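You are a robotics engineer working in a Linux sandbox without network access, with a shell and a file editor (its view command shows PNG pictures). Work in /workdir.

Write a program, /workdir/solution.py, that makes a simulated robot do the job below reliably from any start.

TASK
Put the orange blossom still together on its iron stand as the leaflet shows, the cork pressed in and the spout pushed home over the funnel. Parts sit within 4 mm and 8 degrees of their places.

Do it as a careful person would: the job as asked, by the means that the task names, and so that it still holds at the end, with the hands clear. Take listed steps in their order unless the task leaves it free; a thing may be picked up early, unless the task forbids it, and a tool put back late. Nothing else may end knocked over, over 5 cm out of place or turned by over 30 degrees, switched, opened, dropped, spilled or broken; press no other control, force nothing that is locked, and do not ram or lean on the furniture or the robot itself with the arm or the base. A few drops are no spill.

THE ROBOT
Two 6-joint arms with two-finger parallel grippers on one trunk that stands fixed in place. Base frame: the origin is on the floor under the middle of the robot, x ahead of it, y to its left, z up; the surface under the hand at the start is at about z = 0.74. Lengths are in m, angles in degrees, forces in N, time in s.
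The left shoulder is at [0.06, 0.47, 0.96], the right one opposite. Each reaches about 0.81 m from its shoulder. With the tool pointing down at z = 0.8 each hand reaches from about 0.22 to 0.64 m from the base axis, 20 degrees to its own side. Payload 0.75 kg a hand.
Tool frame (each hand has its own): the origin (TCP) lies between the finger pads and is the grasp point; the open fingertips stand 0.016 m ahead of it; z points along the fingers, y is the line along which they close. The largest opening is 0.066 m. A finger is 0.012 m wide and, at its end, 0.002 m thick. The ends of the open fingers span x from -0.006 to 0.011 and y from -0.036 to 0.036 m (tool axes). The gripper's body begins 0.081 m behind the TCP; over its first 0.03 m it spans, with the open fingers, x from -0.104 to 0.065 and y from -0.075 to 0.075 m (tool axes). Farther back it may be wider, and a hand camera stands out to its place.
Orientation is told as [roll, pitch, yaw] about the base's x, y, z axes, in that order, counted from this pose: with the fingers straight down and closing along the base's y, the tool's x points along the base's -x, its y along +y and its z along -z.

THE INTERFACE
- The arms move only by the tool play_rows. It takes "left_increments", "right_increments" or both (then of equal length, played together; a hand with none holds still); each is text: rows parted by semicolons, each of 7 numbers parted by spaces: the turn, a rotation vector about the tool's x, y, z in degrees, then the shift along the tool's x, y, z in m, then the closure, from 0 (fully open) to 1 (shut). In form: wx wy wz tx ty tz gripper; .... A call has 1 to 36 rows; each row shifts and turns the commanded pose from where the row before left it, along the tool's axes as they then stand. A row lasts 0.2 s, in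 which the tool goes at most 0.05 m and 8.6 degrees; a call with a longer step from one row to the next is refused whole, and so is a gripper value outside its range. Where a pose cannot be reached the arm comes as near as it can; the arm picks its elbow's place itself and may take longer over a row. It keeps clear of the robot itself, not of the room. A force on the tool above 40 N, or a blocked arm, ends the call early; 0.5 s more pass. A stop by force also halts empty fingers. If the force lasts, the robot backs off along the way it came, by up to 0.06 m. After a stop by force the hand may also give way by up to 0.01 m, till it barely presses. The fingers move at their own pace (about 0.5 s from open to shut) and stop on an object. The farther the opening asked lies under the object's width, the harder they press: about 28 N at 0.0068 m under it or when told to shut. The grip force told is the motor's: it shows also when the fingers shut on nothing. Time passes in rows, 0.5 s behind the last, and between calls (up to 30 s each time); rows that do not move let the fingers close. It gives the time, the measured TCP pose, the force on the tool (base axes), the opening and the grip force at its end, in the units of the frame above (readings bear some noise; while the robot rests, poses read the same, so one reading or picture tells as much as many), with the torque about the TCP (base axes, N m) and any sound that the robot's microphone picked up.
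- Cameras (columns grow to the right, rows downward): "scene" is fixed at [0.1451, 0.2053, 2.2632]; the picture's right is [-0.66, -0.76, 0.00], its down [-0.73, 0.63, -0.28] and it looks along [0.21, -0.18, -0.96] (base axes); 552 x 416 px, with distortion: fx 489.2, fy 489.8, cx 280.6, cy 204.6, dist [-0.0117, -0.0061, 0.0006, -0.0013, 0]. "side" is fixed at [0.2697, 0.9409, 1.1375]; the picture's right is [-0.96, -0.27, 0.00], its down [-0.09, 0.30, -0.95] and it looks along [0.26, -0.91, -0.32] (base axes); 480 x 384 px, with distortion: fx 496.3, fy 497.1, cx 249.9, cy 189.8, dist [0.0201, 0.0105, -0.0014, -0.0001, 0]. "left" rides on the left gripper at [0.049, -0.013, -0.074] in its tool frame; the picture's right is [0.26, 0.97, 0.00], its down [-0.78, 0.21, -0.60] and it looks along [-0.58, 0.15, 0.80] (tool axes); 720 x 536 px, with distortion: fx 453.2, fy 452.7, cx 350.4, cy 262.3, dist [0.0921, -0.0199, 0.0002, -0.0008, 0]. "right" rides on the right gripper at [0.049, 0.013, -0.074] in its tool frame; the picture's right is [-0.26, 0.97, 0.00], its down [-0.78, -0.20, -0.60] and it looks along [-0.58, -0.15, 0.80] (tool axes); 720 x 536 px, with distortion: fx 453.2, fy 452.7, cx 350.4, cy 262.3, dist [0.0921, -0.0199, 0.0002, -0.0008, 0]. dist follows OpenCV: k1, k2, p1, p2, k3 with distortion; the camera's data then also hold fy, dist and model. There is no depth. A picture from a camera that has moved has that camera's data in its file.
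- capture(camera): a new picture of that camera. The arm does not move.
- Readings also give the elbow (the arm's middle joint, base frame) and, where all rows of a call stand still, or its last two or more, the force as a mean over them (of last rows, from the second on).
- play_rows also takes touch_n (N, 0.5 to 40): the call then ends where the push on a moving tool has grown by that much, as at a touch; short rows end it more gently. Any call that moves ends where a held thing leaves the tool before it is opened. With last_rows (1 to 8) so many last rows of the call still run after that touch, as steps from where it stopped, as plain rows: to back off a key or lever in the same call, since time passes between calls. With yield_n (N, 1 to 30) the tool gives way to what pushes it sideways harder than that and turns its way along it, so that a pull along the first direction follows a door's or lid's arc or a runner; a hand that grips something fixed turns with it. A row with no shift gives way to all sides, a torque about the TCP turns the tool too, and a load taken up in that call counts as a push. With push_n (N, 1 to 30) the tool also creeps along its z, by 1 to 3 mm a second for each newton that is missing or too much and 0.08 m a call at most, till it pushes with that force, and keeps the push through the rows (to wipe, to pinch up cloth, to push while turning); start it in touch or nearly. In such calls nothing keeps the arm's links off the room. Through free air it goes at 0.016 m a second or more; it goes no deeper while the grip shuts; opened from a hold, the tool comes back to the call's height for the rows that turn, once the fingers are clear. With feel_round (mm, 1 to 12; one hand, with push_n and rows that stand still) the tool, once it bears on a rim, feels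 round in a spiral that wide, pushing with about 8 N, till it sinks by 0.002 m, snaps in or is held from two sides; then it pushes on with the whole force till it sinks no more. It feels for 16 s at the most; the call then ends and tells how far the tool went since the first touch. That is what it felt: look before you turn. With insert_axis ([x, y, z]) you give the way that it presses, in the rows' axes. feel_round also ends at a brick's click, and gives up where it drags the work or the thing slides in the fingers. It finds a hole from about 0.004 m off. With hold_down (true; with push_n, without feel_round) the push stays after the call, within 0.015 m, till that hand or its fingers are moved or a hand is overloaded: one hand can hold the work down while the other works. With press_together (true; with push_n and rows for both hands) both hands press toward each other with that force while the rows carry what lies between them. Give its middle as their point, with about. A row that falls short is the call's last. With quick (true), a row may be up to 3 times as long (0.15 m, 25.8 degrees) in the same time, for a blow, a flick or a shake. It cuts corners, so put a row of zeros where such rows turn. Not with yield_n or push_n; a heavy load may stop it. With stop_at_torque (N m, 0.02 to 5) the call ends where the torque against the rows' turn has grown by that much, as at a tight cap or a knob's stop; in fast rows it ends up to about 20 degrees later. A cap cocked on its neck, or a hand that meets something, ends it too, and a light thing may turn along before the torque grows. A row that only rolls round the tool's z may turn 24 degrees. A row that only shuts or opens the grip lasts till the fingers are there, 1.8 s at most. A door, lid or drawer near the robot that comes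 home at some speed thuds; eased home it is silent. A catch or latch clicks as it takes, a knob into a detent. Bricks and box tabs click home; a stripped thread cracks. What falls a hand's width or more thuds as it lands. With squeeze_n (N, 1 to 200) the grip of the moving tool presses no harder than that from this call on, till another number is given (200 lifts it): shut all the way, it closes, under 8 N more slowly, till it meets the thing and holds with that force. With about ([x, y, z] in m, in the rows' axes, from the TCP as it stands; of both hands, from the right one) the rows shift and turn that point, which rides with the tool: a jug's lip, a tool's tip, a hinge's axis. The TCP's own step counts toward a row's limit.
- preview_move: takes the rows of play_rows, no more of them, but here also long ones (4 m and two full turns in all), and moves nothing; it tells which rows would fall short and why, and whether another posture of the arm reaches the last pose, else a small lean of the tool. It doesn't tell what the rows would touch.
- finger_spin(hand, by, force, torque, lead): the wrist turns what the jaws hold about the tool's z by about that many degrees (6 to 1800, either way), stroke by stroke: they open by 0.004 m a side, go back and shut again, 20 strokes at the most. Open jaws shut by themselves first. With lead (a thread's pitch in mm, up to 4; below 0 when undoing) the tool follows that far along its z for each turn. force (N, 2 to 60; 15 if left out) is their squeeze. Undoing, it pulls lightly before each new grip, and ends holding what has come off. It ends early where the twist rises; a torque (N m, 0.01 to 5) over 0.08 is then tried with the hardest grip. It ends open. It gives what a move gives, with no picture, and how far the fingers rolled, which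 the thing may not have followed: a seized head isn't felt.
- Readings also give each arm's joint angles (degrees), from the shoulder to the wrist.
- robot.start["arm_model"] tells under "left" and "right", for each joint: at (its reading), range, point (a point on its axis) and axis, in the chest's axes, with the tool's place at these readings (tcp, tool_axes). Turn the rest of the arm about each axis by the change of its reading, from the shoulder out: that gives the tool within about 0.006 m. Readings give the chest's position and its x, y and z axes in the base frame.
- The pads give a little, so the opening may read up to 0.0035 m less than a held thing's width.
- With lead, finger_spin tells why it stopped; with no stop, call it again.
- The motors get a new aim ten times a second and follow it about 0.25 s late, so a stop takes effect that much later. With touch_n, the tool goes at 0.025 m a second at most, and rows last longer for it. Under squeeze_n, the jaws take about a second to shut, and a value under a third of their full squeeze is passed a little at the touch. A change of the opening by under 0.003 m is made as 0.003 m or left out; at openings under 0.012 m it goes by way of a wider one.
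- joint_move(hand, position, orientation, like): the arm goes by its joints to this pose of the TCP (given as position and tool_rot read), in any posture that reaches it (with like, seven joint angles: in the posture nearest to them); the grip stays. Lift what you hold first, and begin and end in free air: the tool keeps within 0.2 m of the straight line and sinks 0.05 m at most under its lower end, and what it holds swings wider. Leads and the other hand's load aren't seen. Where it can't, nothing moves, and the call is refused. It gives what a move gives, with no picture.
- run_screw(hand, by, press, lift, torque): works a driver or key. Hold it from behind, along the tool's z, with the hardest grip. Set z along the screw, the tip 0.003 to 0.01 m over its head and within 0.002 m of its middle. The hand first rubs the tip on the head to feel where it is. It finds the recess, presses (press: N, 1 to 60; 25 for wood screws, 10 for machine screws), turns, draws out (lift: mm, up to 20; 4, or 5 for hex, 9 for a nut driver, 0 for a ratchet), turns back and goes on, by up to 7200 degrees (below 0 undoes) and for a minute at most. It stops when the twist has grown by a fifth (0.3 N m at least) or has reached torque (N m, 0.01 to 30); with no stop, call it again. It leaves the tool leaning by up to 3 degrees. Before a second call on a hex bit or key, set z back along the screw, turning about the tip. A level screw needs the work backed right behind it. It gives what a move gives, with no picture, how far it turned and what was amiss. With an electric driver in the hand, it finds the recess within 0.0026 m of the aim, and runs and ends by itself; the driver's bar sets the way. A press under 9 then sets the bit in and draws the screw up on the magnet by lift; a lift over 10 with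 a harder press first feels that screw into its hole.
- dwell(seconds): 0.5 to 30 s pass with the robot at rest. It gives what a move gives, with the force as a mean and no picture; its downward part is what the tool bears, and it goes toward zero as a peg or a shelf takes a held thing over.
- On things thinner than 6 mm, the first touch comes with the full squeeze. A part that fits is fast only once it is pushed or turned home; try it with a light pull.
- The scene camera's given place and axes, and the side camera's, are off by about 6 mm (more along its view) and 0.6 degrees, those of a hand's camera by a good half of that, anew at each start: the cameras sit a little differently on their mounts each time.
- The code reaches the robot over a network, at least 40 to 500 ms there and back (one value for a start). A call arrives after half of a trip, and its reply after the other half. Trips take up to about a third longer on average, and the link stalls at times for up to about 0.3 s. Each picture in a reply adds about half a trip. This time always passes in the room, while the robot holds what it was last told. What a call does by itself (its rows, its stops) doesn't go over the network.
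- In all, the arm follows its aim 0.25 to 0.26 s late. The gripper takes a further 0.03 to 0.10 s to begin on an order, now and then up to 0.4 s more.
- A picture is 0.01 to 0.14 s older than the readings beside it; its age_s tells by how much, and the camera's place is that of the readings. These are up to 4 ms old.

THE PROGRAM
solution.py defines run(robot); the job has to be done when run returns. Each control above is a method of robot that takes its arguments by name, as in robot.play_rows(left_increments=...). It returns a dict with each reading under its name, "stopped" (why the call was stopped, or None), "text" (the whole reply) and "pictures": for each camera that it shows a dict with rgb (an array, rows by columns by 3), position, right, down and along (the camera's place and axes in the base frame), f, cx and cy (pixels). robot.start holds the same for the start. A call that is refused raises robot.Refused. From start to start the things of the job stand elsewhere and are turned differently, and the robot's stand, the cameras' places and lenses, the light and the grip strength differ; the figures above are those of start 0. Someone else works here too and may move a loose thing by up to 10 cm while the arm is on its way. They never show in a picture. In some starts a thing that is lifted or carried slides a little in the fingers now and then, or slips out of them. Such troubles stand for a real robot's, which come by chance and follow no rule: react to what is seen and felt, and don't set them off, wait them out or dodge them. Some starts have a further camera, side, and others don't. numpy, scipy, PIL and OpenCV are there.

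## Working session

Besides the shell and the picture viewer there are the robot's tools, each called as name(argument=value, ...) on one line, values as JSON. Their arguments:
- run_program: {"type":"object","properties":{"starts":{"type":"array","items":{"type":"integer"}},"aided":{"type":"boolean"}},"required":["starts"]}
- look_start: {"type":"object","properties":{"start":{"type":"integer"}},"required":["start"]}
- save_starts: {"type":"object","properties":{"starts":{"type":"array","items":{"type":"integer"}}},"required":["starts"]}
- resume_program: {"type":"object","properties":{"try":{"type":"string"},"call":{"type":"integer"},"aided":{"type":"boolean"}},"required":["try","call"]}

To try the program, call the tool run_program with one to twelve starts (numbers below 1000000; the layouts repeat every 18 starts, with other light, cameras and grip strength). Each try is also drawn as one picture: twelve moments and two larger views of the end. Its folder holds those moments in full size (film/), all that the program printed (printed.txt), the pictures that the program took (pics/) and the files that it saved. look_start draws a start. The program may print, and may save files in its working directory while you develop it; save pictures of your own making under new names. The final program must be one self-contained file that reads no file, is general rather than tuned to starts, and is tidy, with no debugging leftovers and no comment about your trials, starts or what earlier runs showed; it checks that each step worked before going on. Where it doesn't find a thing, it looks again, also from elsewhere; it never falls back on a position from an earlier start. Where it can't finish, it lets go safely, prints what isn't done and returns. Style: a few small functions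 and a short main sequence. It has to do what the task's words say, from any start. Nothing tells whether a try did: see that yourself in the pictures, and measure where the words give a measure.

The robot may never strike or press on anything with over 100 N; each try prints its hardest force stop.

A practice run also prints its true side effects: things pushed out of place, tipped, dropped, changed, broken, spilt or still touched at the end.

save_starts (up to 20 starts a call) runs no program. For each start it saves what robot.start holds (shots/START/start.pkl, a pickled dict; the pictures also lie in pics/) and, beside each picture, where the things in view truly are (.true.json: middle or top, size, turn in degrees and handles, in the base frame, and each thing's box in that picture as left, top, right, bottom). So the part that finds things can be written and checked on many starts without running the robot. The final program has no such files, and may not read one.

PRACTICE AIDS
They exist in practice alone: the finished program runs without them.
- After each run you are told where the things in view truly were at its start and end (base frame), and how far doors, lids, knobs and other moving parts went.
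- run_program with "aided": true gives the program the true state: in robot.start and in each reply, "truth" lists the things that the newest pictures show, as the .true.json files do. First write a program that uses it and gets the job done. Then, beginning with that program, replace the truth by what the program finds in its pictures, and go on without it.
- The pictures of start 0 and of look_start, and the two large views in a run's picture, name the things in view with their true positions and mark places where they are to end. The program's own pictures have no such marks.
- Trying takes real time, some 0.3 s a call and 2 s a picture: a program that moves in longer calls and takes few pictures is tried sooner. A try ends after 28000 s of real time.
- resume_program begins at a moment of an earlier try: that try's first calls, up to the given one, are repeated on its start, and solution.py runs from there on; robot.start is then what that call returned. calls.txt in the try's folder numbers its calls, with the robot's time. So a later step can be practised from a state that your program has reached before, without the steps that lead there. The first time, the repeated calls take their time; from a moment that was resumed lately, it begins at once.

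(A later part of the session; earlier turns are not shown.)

```bash
cd /workdir && cat src/g_bench.py src/h_find.py
```

```text
# ---------------------------------------------------------------- the robot at its table

FAR = 0.70                                             # the leaflet and the wall stand beyond this x
TRUNK = 0.19, 0.89                                     # the robot's own body fills the room behind this x, under this z
LEVERS = np.radians([0.6, 0.6, 0.45, 0.3, 0.3, 0.3])   # about how far a degree of each joint carries the hand


class Room:
    """What an arm has to keep clear of: the trunk, the table, the wall at its right, the parts and perhaps the other arm."""

    def __init__(self, bench, skip=(), arm=None):
        self.skins = [part.skin() for part in bench.parts.values() if part not in skip]
        self.tree = cKDTree(np.vstack(self.skins))
        self.floor, self.wall = TABLE + (0 if bench.surveyed else 0.12), bench.top[0, 1] - 0.13
        self.arm = arm and arm.claim()

    def around(self, places, radii):
        """The free distance round each ball."""
        free = np.minimum(self.tree.query(places, distance_upper_bound=0.1)[0], places[..., 2] - self.floor)
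        free = np.minimum(free, np.minimum((places[..., ::2] - TRUNK).max(-1), places[..., 1] - self.wall))
        if self.arm is not None:
            gaps = cdist(places.reshape(-1, 3), self.arm[:, :3]) - self.arm[:, 3]
            free = np.minimum(free, gaps.min(1).reshape(free.shape))
        return free - radii


def load_of(part, grip):
    """Points on a part, in the frame of the tool that holds it."""
    return apply(inv(grip), thinned(part.shape.skin, 0.02))


def length(corners):
    return abs(np.diff(corners, axis=0) * LEVERS).max(1).sum()


def strung(corners, pace, pause=0):
    """Postures along the corners, pace metres apart, pausing at each."""
    legs = [np.linspace(a, b, 2 + int(length([a, b]) / pace))[1:] for a, b in zip(corners, corners[1:])]
    return np.vstack([np.vstack([leg, *[leg[-1]] * pause]) for leg in legs])


class Route:
    """An arm's way to another posture: straight in its joints, or raised and drawn in at either end or both."""

    def __init__(self, room, arm, end):
        self.room, self.arm, self.start, self.end = room, arm, arm.joints.angles, end
        self.gap, self.load = max(arm.gap, arm.opening), arm.held and load_of(arm.held, arm.grip)
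        places, radii, _ = arm.balls(np.array([self.start, end]), self.gap, self.load)
        self.least = min(0.012, room.around(places, radii).min() - 0.003)
        self.far = max(FAR, (places[..., 0] + radii).max())

    def raised(self, angles):
        """This posture, and others in which the hand is higher and nearer to the shoulder."""
        side, tool = self.arm.side, links(self.arm.side, angles)[6]
        inward = unit((shoulder(side) - tool[:3, 3]) * (1, 1, 0))
        shifts = np.c_[*grid((0, 0.04, 0.08, 0.13, 0.19, 0.26), (0, 0.07, 0.15))][1:] @ (UP, inward)
        return [angles, *np.clip(joints_for(side, shifted(tool, shifts)), LOWEST, HIGHEST)]

    def cost(self, *ends):
        """The length of a straight piece, and more where it is tight or strains the shoulder."""
        arm, path = self.arm, strung(ends, 0.015)
        places, radii, _ = arm.balls(path, self.gap, self.load)
        free = self.room.around(places, radii).min(1)
        if free.min() < self.least - 0.006:
            return np.inf
        beyond = np.maximum((places[..., 0] + radii).max(1) - self.far, 0)
        cost = length(ends) + 4 * (np.maximum(0.04 - free, 0) + beyond).sum() + 200 * max(self.least - free.min(), 0)
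        if arm.held:
            middles = (links(arm.side, path)[:, 6] @ inv(arm.grip))[:, :3, 3]
            cost += 0.1 * np.maximum(0.8 - arm.reserve(path, WEIGHTS.get(arm.held.name, 0), middles), 0).sum()
        return cost

    def corners(self):
        """The postures at which the cheapest way bends, with its start and end."""
        firsts = [(first is not self.start and self.cost(self.start, first), first) for first in self.raised(self.start)]
        lasts = [(last is not self.end and self.cost(last, self.end), last) for last in self.raised(self.end)]
        ways = [(up + down, first, last) for up, first in firsts for down, last in lasts]
        cheapest, corners = np.inf, None
        for ends, first, last in sorted(ways, key=lambda way: way[0] + length(way[1:])):
            if ends + length([first, last]) >= cheapest:
                break
            if (cost := ends + self.cost(first, last)) < cheapest:
                cheapest, corners = cost, np.array([self.start, first, last, self.end])
        if corners is None:
            raise Trouble(f"the {self.arm.name} arm has no free way")
        return corners[[True, (corners[1] != corners[0]).any(), True, (corners[3] != corners[2]).any()]]


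class Bench:
    """The robot, and all that it knows of its arms and the things before it."""

    def __init__(self, robot):
        self.robot, self.doubt, self.surveyed, self.snapped, self.troubles = robot, Doubt(), False, False, 0
        self.top, self.berth = free_top(robot.start["pictures"]["scene"]), None   # the berth is the stand's chosen pose
        self.arms = [Arm(self.doubt, name, side, robot.start) for name, side in (("left", 1), ("right", -1))]
        self.parts = {name: Part(self.doubt, name) for name in KINDS}

    def other(self, arm):
        return self.arms[arm is self.arms[0]]

    def whim(self, count):
        """Chance numbers to add to costs, so that a step that went wrong is tried in another way."""
        return min(self.troubles, 3) * CHANCE.random(count)

    def play(self, paths):
        """Runs the arms along paths of joint angles, one row for each."""
        commands = in_short_steps([arm.aim for arm in paths], [arm.commands(path) for arm, path in paths.items()])
        for first in range(0, len(commands[0]), 36):
            aims = {arm: arm.aim for arm in paths}
            rows = {arm.name + "_increments": "; ".join(arm.rows(c[first:first + 36])) for arm, c in zip(paths, commands)}
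            try:
                reply = self.robot.play_rows(**rows)
            except self.robot.Refused as why:
                for arm in paths:
                    arm.aim = aims[arm]
                raise Trouble(f"a move was refused ({why})") from why
            self.snapped |= "snap" in str(reply.get("heard"))
            for arm in self.arms:
                arm.read(reply)
            cut_short = reply["stopped"] or next((key for key in reply if "out of reach" in key), None)
            if cut_short:
                for arm in paths:
                    self.regain(arm)
                raise Trouble(f"the arm stopped ({cut_short})")

    def regain(self, arm):
        """Tells an arm outright to rest where it is, since a stop leaves its command unknown."""
        arm.sag = arm.free_sag
        angles = arm.joints.read + arm.sag
        arm.aim = links(arm.side, angles)[6]
        turned = Rotation.from_matrix(arm.aim[:3, :3] @ DOWNWARD).as_euler("xyz", degrees=True)
        try:
            arm.read(self.robot.joint_move(hand=arm.name, position=arm.aim[:3, 3].tolist(), orientation=turned.tolist(),
                                           like=np.insert(angles, 2, 0).tolist()))
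        except self.robot.Refused:
            arm.aim = links(arm.side, arm.joints.read)[6]

    def follow(self, paths):
        """Runs the arms along paths and learns how far their joints sag under what they bear."""
        before = {arm: arm.joints.read for arm in paths}
        self.play(paths)
        for arm in paths:
            arm.learn(arm.joints.read - before[arm])

    def move(self, tools, pace=0.004, within=0.001, tries=1):
        """Takes arms straight to their poses, by pace metres a row; further tries make up for what is missing."""
        for _ in range(tries):
            count = int(max(arm.distance(tool) for arm, tool in tools.items()) / pace) + 1
            self.follow({arm: arm.line(tool, count) for arm, tool in tools.items()})
            if all(arm.distance(tool) < within for arm, tool in tools.items()):
                return

    def relax(self, arm):
        """Stops an arm from pressing on anything: it is commanded as it last was in free air."""
        arm.sag = arm.free_sag
        self.play({arm: [arm.joints.angles] * 3})

    def grip(self, arm, opening):
        arm.opening = min(opening, WIDEST)
        self.play({arm: [arm.joints.angles] * 4})

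    def travel(self, arm, tool):
        """Goes to a pose by the shortest way that keeps well clear of everything."""
        corners = Route(Room(self, [arm.held], self.other(arm)), arm, arm.solve(tool)).corners()
        self.follow({arm: strung(corners, 0.025 if arm.held else 0.035, pause=2)})
        arm.free_sag = arm.sag

    def park(self, arm):
        home = pose((0.32, 0.47 * arm.side, 1.1)) @ pointing(0, 10)
        if norm(change(arm.tool.at, home)[:3]) > 0.04:
            self.travel(arm, home)

    def viewpoint(self, arm, point, reach, steepness, shun=(), seek=()):
        """A tool pose from which the camera sees a point from about that far and steeply, along a sought or no shunned bearing."""
        bearing, slope, far, spin = grid(range(-135, 136, 15), range(10, 81, 10), reach * np.array([.8, 1, 1.25, 1.6, 2]), range(-90, 91, 30))
        sight = arm.lens.local @ frame((0, -0.2, 1))
        sight = frame(sight[:3, 2], p=sight[:3, 3])
        eyes = pose(point) @ pointing(bearing, 90 - slope, spin) @ mm(0, 0, -1000 * far)
        angles = arm.solve(eyes @ inv(sight))
        cost = abs(slope - steepness) / 25 + 2.5 * abs(np.log(far / reach)) + abs(spin) / 120
        cost += abs((angles - arm.joints.angles) * LEVERS).max(1) / 2 + np.maximum(15 - arm.leeway(angles), 0) / 15
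        cost += sum(np.maximum(60 - abs(wrap(bearing - b)), 0) / 25 for b in shun) + 0.6 * self.whim(len(cost))
        cost += sum(abs(wrap(bearing - b)) / 15 for b in seek)
        chosen = [i for i in np.argsort(cost) if arm.leeway(angles[i]) > 2][:400]
        room = Room(self, [], self.other(arm))
        places, radii, _ = arm.balls(angles[chosen], WIDEST)
        free = (room.around(places, radii).min(1) > 0.035) & ((places[..., 0] + radii).max(1) < FAR)
        lines = point + unit(eyes[chosen, :3, 3] - point)[:, None] * np.linspace(0.11, 0.8 * reach, 8)[:, None]
        cost = cost[chosen] + np.maximum(0.04 - room.around(lines, 0).min(1), 0) / 0.015
        if not free.any():
            raise Trouble(f"the {arm.name} camera has no free view")
        best = np.array(chosen)[free][cost[free].argmin()]
        return eyes[best] @ inv(sight), bearing[best]

    def watch(self, arm, point, reach, steepness, shun=(), seek=()):
        """Takes the camera to look at a point; gives the bearing along which it looks."""
        tool, bearing = self.viewpoint(arm, point, reach, steepness, shun, seek)
        arm.opening = WIDEST
        self.travel(arm, tool)
        return bearing

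    def scenery(self, arm):
        """All that may show in the arm's camera."""
        parts = [part for part in self.parts.values() if not part.lost]
        return [*parts, *self.arms[0].fingers, *self.arms[1].fingers, Balls(np.vstack([self.other(arm).bulk(), arm.knuckles()]))]

    def look(self, arm, least=FAIR):
        """Fits the known things in a new picture, the plainest first, and looks for lost ones; gives the parts seen."""
        view = View(self.robot.capture(camera=arm.name)["pictures"][arm.name], arm.lens)
        scenery = self.scenery(arm)
        for thing in (*self.parts.values(), self.arms[0].pad, self.arms[1].pad):
            thing.loosen(spread(0.1, (0.05, 0.05, 0)))
        shown = {thing: Edges(view, thing, scenery, 7) for thing in scenery[:-1] if thing not in arm.fingers}
        scores = {thing: track(view, thing, scenery, FAIR if isinstance(thing, Part) else SURE)
                  for thing in sorted(shown, key=lambda t: -shown[t].weights.sum())
                  if shown[thing].length > (70 if shown[thing].share > 0.12 else 250)}
        bearing = [part.parent for part in self.parts.values()]
        for thing, score in scores.items():
            if thing.parent is None and thing not in bearing and score < FAIR and shown[thing].share > 0.5:
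                thing.lost = True
        lost = [part for part in self.parts.values() if part.lost]
        for _, group in itertools.groupby(sorted(lost, key=rank), rank):
            Search(view, self.scenery(arm), self.top).find(group)
        self.hook(arm, view, scores, shown, lost)
        return [part for part in self.parts.values() if not part.lost and (part in lost or scores.get(part, 0) > least)]

    def hook(self, *a): pass

    def calibrate(self, arm):
        """Finds how the camera sits on the hand, from the open fingers in its picture."""
        view = View(self.robot.capture(camera=arm.name)["pictures"][arm.name], arm.lens)
        jaws = Thing(self.doubt, arm.tool, shape=Shape(*(Prism(*(apply(jaw.local, end) for end in jaw.shape.prisms[0][:2]), HAND)
                                                         for jaw in arm.fingers)))
        return track(view, jaws, [])


# ---------------------------------------------------------------- finding things on the table

LARGE = 0.058   # parts of a greater radius lie flat on the table, and aren't mistaken for the leaflet's drawings
CELL = 0.004
CELLS = np.stack(np.meshgrid(np.arange(0.2, 0.9, CELL), np.arange(-0.76, 0.76, CELL), TABLE, indexing="ij"), -1)[:, :, 0]


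class Search:
    """Looks in one view for parts whose place isn't known: first by their colour, then by their edges."""

    def __init__(self, view, scenery, top):
        self.view, self.scenery, self.top = view, scenery, top
        width, height = np.array(view.size) // 4
        rows, columns = grid(range(height), range(width))
        hidden = np.isfinite(view.cast(scenery, 4.0 * np.c_[columns, rows] + 1.5)[0]).reshape(height, width)
        self.bare = 1 - cv2.resize(cv2.dilate(np.float32(hidden), None), view.size)
        tone, bare = self.from_above(0)
        bluish = tone[(bare > 0.5) & (tone[..., 0] < 0) & (tone[..., 1] < -0.01)]
        self.table = np.median(bluish, 0) if len(bluish) else np.zeros(3)

    def from_above(self, height):
        """The tones on a level plane, and where it shows over the table."""
        pixels = self.view.project(CELLS + height * UP)
        shown = self.view.inside(pixels, 0) & (CELLS[..., 0] > self.top[0, 0] - 0.035)
        return sample(self.view.tones(1), pixels), sample(self.bare, pixels) * shown

    def likeness(self, tone, stuff):
        weights = np.array([1.3, 1, 0.4])
        off = np.linalg.norm((tone - self.table - FILLS[stuff]) * weights, axis=-1)
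        width = 0.3 * np.linalg.norm(FILLS[stuff] * weights, axis=-1) + 0.04 + 0.04 * (stuff == BACKGROUND)
        return np.exp(-0.5 * (off / width) ** 2)

    def clues(self, shape, rest):
        """Where a patch of the shape's colour and size lies on the table: the best few places for its middle."""
        middle = apply(rest, shape.middle)
        radii = np.linalg.norm((apply(rest, shape.skin) - middle)[:, :2], axis=1) / CELL
        outer = np.percentile(radii, 90)
        line = np.arange(-int(1.2 * outer + 5), int(1.2 * outer + 5) + 1)
        r = np.hypot(*np.meshgrid(line, line))
        inside, border = (r > radii.min() - 0.5) & (r < outer), (r > 1.2 * outer + 1) & (r < line[-1])
        tone, bare = self.from_above(middle[2])
        alike, blank = (self.likeness(tone, stuff) for stuff in ((shape.prisms or shape.lathes)[0].stuff, BACKGROUND))
        patch = cv2.filter2D(np.maximum(alike - blank, 0) * bare, -1, inside / inside.sum())
        clear = cv2.filter2D(blank * bare + 0.6 * (1 - bare), -1, border / border.sum())
        score = np.float32(patch * clear * ((CELLS[..., 0] < self.top[1, 0] + 0.005) | (shape.radius > LARGE)))
        peaks = np.flatnonzero((score > 0.06) & (score >= cv2.dilate(score, np.ones((len(line) // 2,) * 2, np.uint8))))
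        return CELLS.reshape(-1, 3)[peaks[np.argsort(-score.ravel()[peaks])[:3]]] + middle[2] * UP

    def lay(self, part, lying, pixel):
        """Puts the part on the table, lying so, with its middle at that pixel."""
        middle, eye, ray = apply(lying, part.shape.middle), self.view.eye, self.view.rays(pixel[None])[0]
        height, tilt = (6, 7) if part.fallen else (0.3, 0.2) if part.shape.radius > LARGE else (1.5, 2)
        unsure = spread((30, 30, height), (tilt, tilt, 20))
        part.put(None, shifted(lying, eye + ray * (TABLE + middle[2] - eye[2]) / ray[2] - middle), unsure)

    def guesses(self, part, rest, place):
        """The best few ways to lay the part near a place: (score, lying, pixel)."""
        steps = 1 if part.name not in OBLONG and abs(rest[2, 2]) > 0.99 else 24
        pixel, found = self.view.project(place), []
        reach = (0.3 * part.shape.radius + 0.006) * self.view.K[0, 0] / norm(place - self.view.eye)
        for lying in turn(2, np.arange(steps) * 360 / steps) @ rest:
            self.lay(part, lying, pixel)
            edges = Edges(self.view, part, self.scenery, 4 + 60 * part.shape.radius)
            if edges.share > 0.25:
                found += [(score, lying, pixel + shift) for score, shift in edges.shifts(reach, 1 if steps > 1 else 2)]
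        return sorted((guess for guess in found if guess[0] > 0.3), key=lambda guess: -guess[0])[:3]

    def swivel(self, part):
        """Turns a round part about its axis to where its fittings show."""
        def support(local):
            part.local = local
            edges = Edges(self.view, part, self.scenery, 3)
            return edges.weights @ (edges.pulls(*edges.search(4), 1.8)[1] - 0.5)
        part.local = max(part.local @ turn(2, np.arange(0, 360, 5)), key=support)
        part.loosen(spread(0, (0, 0, 5)))
        return refine(self.view, part, self.scenery, 4.5)

    def covering(self, part):
        """How much of the part shows, how well that has its colour, and how well its surroundings have the table's."""
        corners = self.view.project(part.skin())
        low, high = corners.min(0), corners.max(0)
        step = max((high - low).max() / 40, 1)
        pixels = np.stack(np.meshgrid(*(np.arange(a - 6 * step, b + 6 * step, step) for a, b in zip(low, high))), -1)
        far, stuff = (x.reshape(pixels.shape[:2]) for x in self.view.cast([part], pixels.reshape(-1, 2)))
        hidden = self.view.cast(self.scenery, pixels.reshape(-1, 2))[0].reshape(far.shape)
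        shown = self.view.inside(pixels) & (np.isinf(hidden) | (far < hidden))
        within = np.isfinite(far)
        around = cv2.dilate(np.uint8(within), None, iterations=5) > cv2.dilate(np.uint8(within), None)
        eye, rays = self.view.eye, self.view.rays(pixels.reshape(-1, 2))
        around &= (eye[0] + rays[:, 0] * (TABLE - eye[2]) / rays[:, 2] > self.top[0, 0] - 0.025).reshape(far.shape)
        alike = self.likeness(sample(self.view.tones(1), pixels), stuff)
        return (shown[within].mean(), *((alike * (zone & shown)).sum() / ((zone & shown).sum() + 1) for zone in (within, around)))

    def fit(self, part, lying, pixel):
        """Fits the part from this start; gives how sure it is that the part lies there."""
        self.lay(part, lying, pixel)
        score = refine(self.view, part, self.scenery, 7)
        if score < FAIR:
            return 0
        shown, coloured, bare = self.covering(part)
        enough = 0.55 if part.shape.radius > LARGE else 0.85
        return score * min(1, shown / enough) ** 2 * min(1, coloured / 0.45) * min(1, bare / 0.6)

    def trials(self, part):
        """Ways in which the part may lie in the view: how sure each is, the part, its lying and its pixel."""
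        doubt, found = part.doubt, []
        before = doubt.save()
        for rare, rest in enumerate(part.kind.rests):
            for place in self.clues(part.shape, rest):
                for _, lying, pixel in self.guesses(part, rest, place):
                    score = self.fit(part, lying, pixel) - 0.08 * rare
                    lying = turn(2, np.degrees(change(lying, part.at)[5])) @ lying
                    found.append((score, part, lying, self.view.project(part.middle())))
                    doubt.restore(before)
                doubt.restore(before)
        return found

    def find(self, parts):
        """Places those of the parts that show, the surest and largest first."""
        trials = [trial for part in parts for trial in self.trials(part) if trial[0] > SURE]
        for _, part, lying, pixel in sorted(trials, key=lambda trial: -trial[0] - trial[1].shape.radius):
            if part.lost:
                before = part.doubt.save()
                part.lost = self.fit(part, lying, pixel) < SURE or any(overlap(part, other) for other in self.scenery)
                if part.lost:
                    part.doubt.restore(before)
                    continue
                if part.name == "cooler":
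                    self.swivel(part)
                self.scenery.append(part)


def rank(part):
    """Large parts are looked for first, then the blocks, so that they aren't taken for the small ones."""
    return 0 if part.shape.radius > LARGE else 1 if part.name in BLOCKS else 2


def free_top(picture):
    """The least and greatest x and y of the table top before the leaflet."""
    axes = np.c_[picture["right"], picture["down"], picture["along"]]
    view = View(picture, Thing(Doubt(), local=pose(picture["position"], axes)))
    tone, x, y = sample(view.tones(1), view.project(CELLS)), CELLS[..., 0], CELLS[..., 1]
    amid = tone[(abs(x - 0.5) < 0.15) & (abs(y) < 0.4)]
    table = np.median(amid[amid[:, 1] < np.median(amid[:, 1])], 0)
    bare = np.linalg.norm((tone - table) * (1, 1, 0.1), axis=-1) < 0.05
    paper = np.uint8(~bare & (tone[..., 2] < table[2] + 0.03) & (x > 0.6) & (abs(y) < 0.4))
    _, labels, stats, _ = cv2.connectedComponentsWithStats(cv2.morphologyEx(paper, cv2.MORPH_CLOSE, np.ones((3, 3))))
    far = x[labels == 1 + stats[1:, 4].argmax()].min() if stats[1:, 4].max(initial=0) > 300 else FAR
    x, y = x[bare.mean(1) > 0.25, 0], y[0, bare.mean(0) > 0.25]
    return np.array([(x.min(initial=0.32) + 0.025, y.min(initial=-0.5) + 0.025), (far - 0.02, y.max(initial=0.5) - 0.025)])


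def overlap(part, other):
    """Whether two parts take up much the same room."""
    if not isinstance(other, Part) or norm(part.middle() - other.middle()) > part.shape.radius + other.shape.radius:
        return False
    small, large = sorted((part, other), key=lambda p: p.shape.radius)
    sides = ConvexHull(large.skin()).equations
    return ((small.skin() @ sides[:, :3].T + sides[:, 3]).max(1) < 0.002).mean() > 0.45
```

```bash
cd /workdir && cat src/i_plan.py src/j_hands.py
```

```text
# ---------------------------------------------------------------- choosing grips

# One carry of a part: with which arm and grip, and to which pose on which support (None for the table).
Leg = namedtuple("Leg", "ease arm grip support local", defaults=[None] * 4)
STANDOFF = mm(0, 0, -50)
TAKING, LEAVING = 0.028, 0.012   # how much wider than a part the fingers come, and at least go
EASY, DOABLE, BARELY = 0.75, 0.2, 0.1
DETOUR = 0.3                     # the ease that is lost by putting a part down on its way


def easiest(legs):
    return max(legs, key=lambda leg: leg.ease)


def ease_of(arm, tools, gap, room, weight=0, place=None):
    """How comfortably the arm holds each of the poses: 1 with all room it wants, 0 or less if it can't."""
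    angles = arm.solve(tools)
    ease = np.minimum(arm.leeway(angles) / 16 + 0.15, 1)
    if weight:
        ease = np.minimum(ease, arm.reserve(angles, weight, place))
    able = ease > BARELY
    if able.any():
        places, radii, wanted = arm.balls(angles[able], gap)
        ease[able] = np.minimum(ease[able], (room.around(places, radii) / wanted).min(1))
    return ease


def hand_room(arm, part, gap, floor=0):
    """For each grip, the share of the room wanted that the hand has from the part itself and from a floor."""
    balls = hand_balls(arm.side, gap)
    places = apply(part.at @ part.kind.grips, balls[:, :3])
    free = np.minimum(cKDTree(part.skin()).query(places, distance_upper_bound=0.1)[0], places[..., 2] - floor)
    return ((free - balls[:, 3]) / balls[:, 4]).min(1)


def under(places, radii):
    """Points on the outlines of balls as seen from above, at the height of their lowest point."""
    outline = turn(2, np.arange(0, 360, 15))[:, :3, 0] - UP
    return (places[..., None, :] + radii[:, None, None] * outline).reshape(-1, 3)


def loose_parts(bench):
    return [bench.parts[name] for name in ORDER if bench.parts[name].parent is None]


class Planner:
    """Finds how a part gets to its seat: in one carry, or by way of a place on the table."""

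    def __init__(self, bench, part, skip=()):
        self.bench, self.part, self.grips, self.support = bench, part, part.kind.grips, bench.parts[part.kind.support]
        self.room, self.seat = Room(bench, [part, *skip]), self.support.at @ part.kind.seat
        self.turns, self.weight = 36 if part.round else 1, WEIGHTS.get(part.name, 0)
        self.wide, self.narrow = np.minimum(part.kind.width / 1000 + np.array([TAKING, LEAVING]), WIDEST)
        self.clear = {arm: hand_room(arm, part, (self.wide + self.narrow) / 2) for arm in bench.arms}
        entry = self.seat[:3, :3] @ part.kind.entry[:3, 3]
        self.taking = {arm: self.ease(arm, part.at, self.wide) for arm in bench.arms}
        self.seating = {arm: self.ease(arm, self.seat, self.narrow, arm.side > 0 or part.name not in LEFT_OF_STILL,
                                       entry + 0.03 * unit(entry)) for arm in bench.arms}

    def ease(self, arm, at, gap, usable=True, way=0.04 * UP, lifting=True):
        """For each usable grip, the ease of coming to the part at this pose and of taking it that way from there."""
        ease = np.where(usable & (self.clear[arm] > DOABLE), np.minimum(self.clear[arm], 1), -1.0)
        for shift, back in ((0.0015 * UP, UPRIGHT), (0, STANDOFF), (way, UPRIGHT), (0, mm(0, 0, -20))):
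            left = ease > BARELY
            if left.any():
                tools = shifted(at, shift) @ self.grips[left] @ back
                ease[left] = np.minimum(ease[left], ease_of(arm, tools, gap, self.room, lifting * self.weight, at[:3, 3]))
        return ease

    def reach(self, at):
        """The ease of taking the part from a pose, with either hand."""
        return max(self.ease(arm, at, self.wide).max() for arm in self.bench.arms)

    def any_turn(self, ease):
        """Grips that differ only by a turn of a round part are as good as the best of them."""
        return np.tile(ease.reshape(self.turns, -1).max(0), self.turns)

    def leg(self, arm, taking, leaving, support, local):
        """The best carry by one arm, from the ease of each grip at both ends."""
        start, whim = self.any_turn(taking), 1 + 0.2 * self.bench.whim(len(taking))
        lean = 1 + self.grips[:, :3, 2] @ local[2, :3]
        last = np.argmax(np.minimum(start, leaving) * whim + 0.1 * (start + leaving) - 0.25 * lean)
        styles = len(taking) // self.turns
        first = last % styles + styles * np.argmax((taking * whim)[last % styles::styles])
        grip = self.grips[first]
        return Leg(min(taking[first], leaving[last]), arm, grip, support, local @ self.grips[last] @ inv(grip))

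    def to_table(self, at):
        """The best carry to a pose on the table."""
        return easiest(self.leg(arm, ease, self.ease(arm, at, self.narrow, self.any_turn(ease) > DOABLE), None, at)
                       for arm, ease in self.taking.items())

    def to_seat(self, at):
        """The best carry from a pose to the seat."""
        return easiest(self.leg(arm, self.ease(arm, at, self.wide, self.any_turn(ease) > BARELY), ease,
                                self.support, self.part.kind.seat) for arm, ease in self.seating.items())

    def places(self, keep_off=()):
        """Poses on free spots of the table: near, roomy ones on the side of the part's seat first."""
        part, (low, high) = self.part, self.bench.top
        rest = part.kind.rests[int(part.name == "spout" and part.at[2, 1] < 0)]
        skin = apply(rest, part.shape.skin)
        footprint = thinned(filled(skin[ConvexHull(skin[:, :2]).vertices] * (1, 1, 0), 3), 0.012)
        x, y, yaw = grid(*(np.arange(a, b, 0.015) for a, b in zip(low, high)), range(0, 360, 360 if part.round else 30))
        turned = pose(np.c_[x, y, 0 * x + TABLE]) @ turn(2, yaw)
        points = apply(turned, footprint)[..., :2]
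        taken = np.vstack([filled(other, 4) for other in self.room.skins]
                          + [off[off[:, 2] < TABLE + skin[:, 2].max()] for off in keep_off])
        free = cKDTree(thinned(taken[:, :2], 0.004)).query(points, distance_upper_bound=0.05)[0].min(1)
        usable = np.flatnonzero((free > 0.012) & ((points > low + 0.005) & (points < high)).all((1, 2)))
        side = -1 if part.name in ("cooler", "cork", "lid") else 1
        away = np.linalg.norm(turned[:, :2, 3] - shoulder(side)[:2], axis=1)
        cost = np.hypot(x - part.at[0, 3], y - part.at[1, 3]) - 4 * np.minimum(free, 0.05) + 3 * np.maximum(away - 0.56, 0)
        usable = usable[np.argsort(cost[usable] + 0.03 * self.bench.whim(len(usable)))]
        return turned[usable[distinct(x[usable] // 0.04, y[usable] // 0.04, yaw[usable])]] @ rest

    def staging(self, worth, keep_off=()):
        """The carry to the first place that is easy to get to and worth enough, else to the best one."""
        best = Leg(-1)
        enough = min(EASY, *(0.9 * max(ease.max() for ease in end.values()) for end in (self.taking, self.seating)))
        for count, at in enumerate(self.places(keep_off)):
            leg = self.to_table(at)
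            if leg.ease > max(best.ease, 0):
                best = easiest([best, leg._replace(ease=min(leg.ease, worth(at)))])
            if best.ease >= max(enough - count / 4000, DOABLE):
                break
        return best

    def plan(self):
        """The first carry of the easiest way to the seat."""
        direct = self.to_seat(self.part.at)
        if direct.ease > np.clip(max(ease.max() for ease in self.taking.values()) - DETOUR, DOABLE, 0.35):
            return direct
        staged = self.staging(lambda at: self.to_seat(at).ease)
        return staged if staged.ease > direct.ease + (DETOUR if direct.ease > DOABLE else 0.05) else direct

    def foresight(self):
        """The planner for the time when the stand is in place, and all earlier parts are on it."""
        bench, before = self.bench, self.bench.doubt.save()
        bench.parts["stand"].local = bench.berth
        for name in ORDER[:ORDER.index(self.part.name)]:
            bench.parts[name].put(bench.parts[KINDS[name].support], KINDS[name].seat, 0)
        later = Planner(bench, self.part, loose_parts(bench))
        bench.doubt.restore(before)
        return later

    def aside(self, keep_off=()):
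        """The carry to a spot from where the part can go on to its seat later, or to the other hand, or at least be taken."""
        def worth(at):
            reach = later.reach(at)
            return max(later.to_seat(at).ease, self.to_seat(at).ease - DETOUR, min(reach, DOABLE + 0.04 * reach))
        later = self.foresight()
        self.seating = later.seating
        return self.staging(worth, keep_off)

    def resting(self, arm):
        """Where the arm can put down the part that it holds."""
        def ease(at):
            tools = at @ np.array([arm.grip, arm.grip @ STANDOFF])
            return ease_of(arm, tools, self.narrow, self.room, self.weight, at[:3, 3]).min()
        places = (at @ turn(2, yaw) for at in self.places() for yaw in range(0, 360, 30 if self.part.round else 360))
        best = Leg(0)
        for at in places:
            best = easiest([best, Leg(ease(at), local=at)])
            if best.ease > EASY:
                break
        if best.local is None:
            raise Trouble(f"there is no room to put the {self.part.name} down")
        return best.local

    def roomiest(self):
        """Of the grips that also fit on the table, the one that is easiest at the seat."""
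        legs = []
        for arm, ease in self.seating.items():
            ease = np.minimum(ease, self.any_turn(hand_room(arm, self.part, self.wide, TABLE)))
            legs.append(Leg(ease.max(), arm, self.grips[ease.argmax()]))
        return easiest(legs)

    def crowding(self, leg, poses, gap):
        """The loose parts that leave too little room for the part and the hand at these poses, and the points needed."""
        tools = np.array([at @ leg.grip @ back for at in poses for back in (UPRIGHT, STANDOFF)])
        places, radii, wanted = leg.arm.balls(leg.arm.solve(tools), gap, load_of(self.part, leg.grip))
        near = [part for part in loose_parts(self.bench) if part is not self.part
                and ((cKDTree(part.skin()).query(places)[0] - radii) / wanted).min() < 0.7]
        return near, [under(places, radii + wanted)]

    def hindrances(self):
        """What crowds the part's seat, or else what keeps both hands from carrying it."""
        alone = Planner(self.bench, self.part, loose_parts(self.bench))
        if self.roomiest().ease < 0.6 * alone.roomiest().ease:
            return self.crowding(alone.roomiest(), [self.seat], self.narrow)
        if self.bench.troubles and not self.drag() and self.plan().ease < BARELY < (leg := alone.plan()).ease:
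            return self.crowding(leg, [self.part.at, self.seat if leg.support else leg.local], self.wide)
        return [], []

    def drag(self):
        """The pull that brings the part near enough to lift it, unless it is: arm, grip, track and parts in the way."""
        part, arm = self.part, self.bench.arms[int(self.part.at[1, 3] < 0)]
        start = self.ease(arm, part.at, self.wide, lifting=False)
        if max(ease.max() for ease in self.taking.values()) >= min(0.4, 0.7 * start.max()):
            return None
        others = [other for other in self.bench.parts.values() if other is not part]
        pins, best = (part.at @ self.grips)[:, :3, 3] - part.at[:3, 3], (-np.inf, None)
        for far, off in zip(*grid(np.arange(0.04, 0.19, 0.02), range(-60, 61, 15))):
            way = level(heading(shoulder(arm.side) - part.middle()) + off)
            track = shifted(part.at, np.outer(np.linspace(0, far, 7), way))
            lane = cKDTree(apply(track[1:], thinned(part.shape.skin, 0.008)).reshape(-1, 3))
            swept = [other for other in others if lane.query(other.skin(), distance_upper_bound=0.02)[0].min() < 0.014]
            if set(swept) <= set(loose_parts(self.bench)):
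                end = np.minimum(self.ease(arm, track[3], self.narrow, start > BARELY, lifting=False),
                                 self.ease(arm, track[-1], self.narrow, start > BARELY))
                merit = start + np.minimum(end, EASY) + 3 * pins @ way - DETOUR * len(swept) - far
                merit[end < DOABLE] = -np.inf
                if merit.max() > best[0]:
                    best = (merit.max(), (arm, self.grips[merit.argmax()], track, swept))
        return best[1]


# ---------------------------------------------------------------- finding, taking and leaving parts

def missing(bench):
    return [bench.parts[name] for name in ("stand", *ORDER) if bench.parts[name].lost]


def survey(bench, least=0):
    """Looks for the parts that are lost, in so many pictures at least: first where they were, then all over the table."""
    spots = [(*part.middle()[:2], 0.38) for part in missing(bench) if part.middle()[2] > 0]
    for x, reach, ys in ((0.4, 0.45, (0.5, 0.25, 0.02)), (0.32, 0.34, (0.1, 0.33)), (0.6, 0.45, (0.5, 0.25, 0.02)),
                         (0.47, 0.33, (0.02, 0.2, 0.38, 0.56))):
        spots += [(x, y * side, reach) for side in (1, -1) for y in ys]
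    bench.surveyed = False
    try:
        for count, (x, y, reach) in enumerate(spots):
            if missing(bench) or count < least:
                arm = bench.arms[int(y < 0)]
                bench.park(bench.other(arm))
                bench.watch(arm, np.array([x, y, TABLE]), reach, 70)
                bench.look(arm)
    finally:
        bench.surveyed = True
    if missing(bench):
        raise Trouble(f"the {missing(bench)[0].name} can't be found")


def misfit(part, at):
    """How far a part is off a pose: its middle across and along the vertical, and its turn where that shows."""
    off = part.middle() - apply(at, part.shape.middle)
    return norm(off[:2]), off[2], max(angle(part.at[:3, i], at[:3, i]) for i in ((2,) if part.round else (0, 2)))


def inspect(bench, part):
    """Finds a part on the table afresh and from close by, till two findings agree."""
    for _ in range(3):
        survey(bench)
        before, arm = part.at, bench.arms[int(part.middle()[1] < 0)]
        along = [heading(way * before[:3, 0]) for way in (1, -1) if part.name == "cooler"]
        bench.park(bench.other(arm))
        bench.watch(arm, part.middle(), 0.2 + 1.3 * part.shape.radius, 55, along)
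        part.lost = True
        if part not in bench.look(arm):
            part.lost = False
            part.lost = part not in bench.look(arm, SURE)
        across, _, turned = misfit(part, before)
        if not part.lost and across < 0.012 and turned < 12:
            return
    raise Trouble(f"it isn't clear how the {part.name} lies")


def review(bench, part):
    """Looks at a part on the still from several sides; tells whether it showed from two."""
    bearings = [heading(part.at[:3, 0]) + side for side in (-90, 90) if part.name == "spout"]
    reach, steepness, shown = 0.16 + 1.3 * part.shape.radius, 65 if part.name == "sieve" else 25, 0
    for arm in 2 * bench.arms:
        bearings.append(bench.watch(arm, part.middle(), reach, steepness, bearings[-2:]))
        shown += part in bench.look(arm, (FAIR + SURE) / 2)
        if shown == 2:
            return True
    return False


def sight(bench, arm, part):
    """Makes sure that a part is still where it was, and finds its place more exactly."""
    before = part.at
    if part not in bench.look(arm) or misfit(part, before)[0] > 0.02:
        raise Trouble(f"the {part.name} isn't where it was")


def take(bench, arm, part, grip):
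    """Closes the hand on a part."""
    bench.park(bench.other(arm))
    arm.opening = min(part.kind.width / 1000 + TAKING, WIDEST)
    bench.travel(arm, part.at @ grip @ STANDOFF)
    sight(bench, arm, part)
    bench.move({arm: part.at @ grip @ mm(0, 0, -24)}, 0.01, 0.003, tries=2)
    sight(bench, arm, part)
    bench.move({arm: part.at @ grip @ mm(0, 0, -8)}, 0.006)
    bench.move({arm: part.at @ grip}, within=0.002, tries=3)
    bench.grip(arm, 0)
    arm.hold(part, grip)
    if not arm.holds():
        raise Trouble(f"the fingers missed the {part.name}")


def way_out(bench, part):
    """The shift that takes a part out of its seat if it is in it, else up."""
    seat = bench.parts[part.kind.support].at @ part.kind.seat
    entry, off = seat[:3, :3] @ part.kind.entry[:3, 3], (part.at - seat)[:3, 3]
    way = unit(entry)
    if norm(np.cross(off, way)) < 0.015 and -0.01 < off @ way < norm(entry) + 0.01:
        return entry + (0.025 - off @ way) * way
    return 0.03 * UP


def lift(bench, arm):
    """Lifts the part just taken, and sees how it hangs in the fingers."""
    bench.move({arm: shifted(arm.tool.at, way_out(bench, arm.held))}, 0.006, 0.008, tries=3)
    arm.free_sag = arm.sag
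    arm.tool.loosen(WOBBLE)
    if not arm.holds():
        raise Trouble(f"the {arm.held.name} didn't come along")
    bench.look(arm)


def let_go(bench, arm, support):
    """Leaves the part to its support: opens the fingers as wide as there is room, and draws back."""
    part = arm.held
    part.put(support, inv(support.at) @ part.at if support else part.at, spread(2, (1.5, 1.5, 0 if part.round else 2)))
    arm.held, part.fallen = None, False
    arm.tool.loosen(WOBBLE)
    gaps = np.minimum(part.kind.width / 1000 + np.linspace(LEAVING, TAKING, 3), WIDEST)
    room, tools = Room(bench, [part]), arm.tool.at @ np.array([UPRIGHT, STANDOFF])
    bench.grip(arm, max(gaps, key=lambda gap: min(ease_of(arm, tools, gap, room).min(), 0.7) + 5 * gap))
    back_off(bench, arm)


def back_off(bench, arm):
    """Draws the fingers back from what lies between them."""
    arm.learn(np.zeros(6))
    tool = arm.tool.at
    rise = 0.012 * (UP - tool[2, 1] * tool[:3, 1])
    corners = np.array([tool, shifted(tool @ mm(0, 0, -6), rise), shifted(tool @ STANDOFF, rise)])
    bench.follow({arm: strung(arm.solve(corners), 0.008)})


def set_down(bench, arm, at):
    """Puts the held part down on the table."""
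    bench.travel(arm, shifted(at, 0.04 * UP) @ arm.grip)
    arm.pad.loosen(SLIP / 2)
    bench.look(arm)
    bench.move({arm: shifted(at, 0.01 * UP) @ arm.grip}, 0.008, 0.003, tries=2)
    arm.free_sag = arm.sag
    for height in (0.003, -0.002, -0.002):
        before = arm.tool.at[2, 3]
        bench.move({arm: shifted(at, height * UP) @ arm.grip}, 0.003)
        if height < 0 and (arm.held.at[2, 3] < at[2, 3] + 0.001 or before - arm.tool.at[2, 3] < 0.001):
            break
    bench.relax(arm)
    let_go(bench, arm, None)
    bench.look(arm)


def pull(bench, arm, part, grip, track):
    """Slides a part along a track on the table, without bearing down on it."""
    take(bench, arm, part, grip)
    for tool in track[[*range(1, len(track)), -1]] @ grip:
        bench.move({arm: shifted(tool, np.clip((arm.tool.at - tool)[2, 3], 0, 0.007) * UP)}, 0.006)
    bench.relax(arm)
    let_go(bench, arm, None)
```

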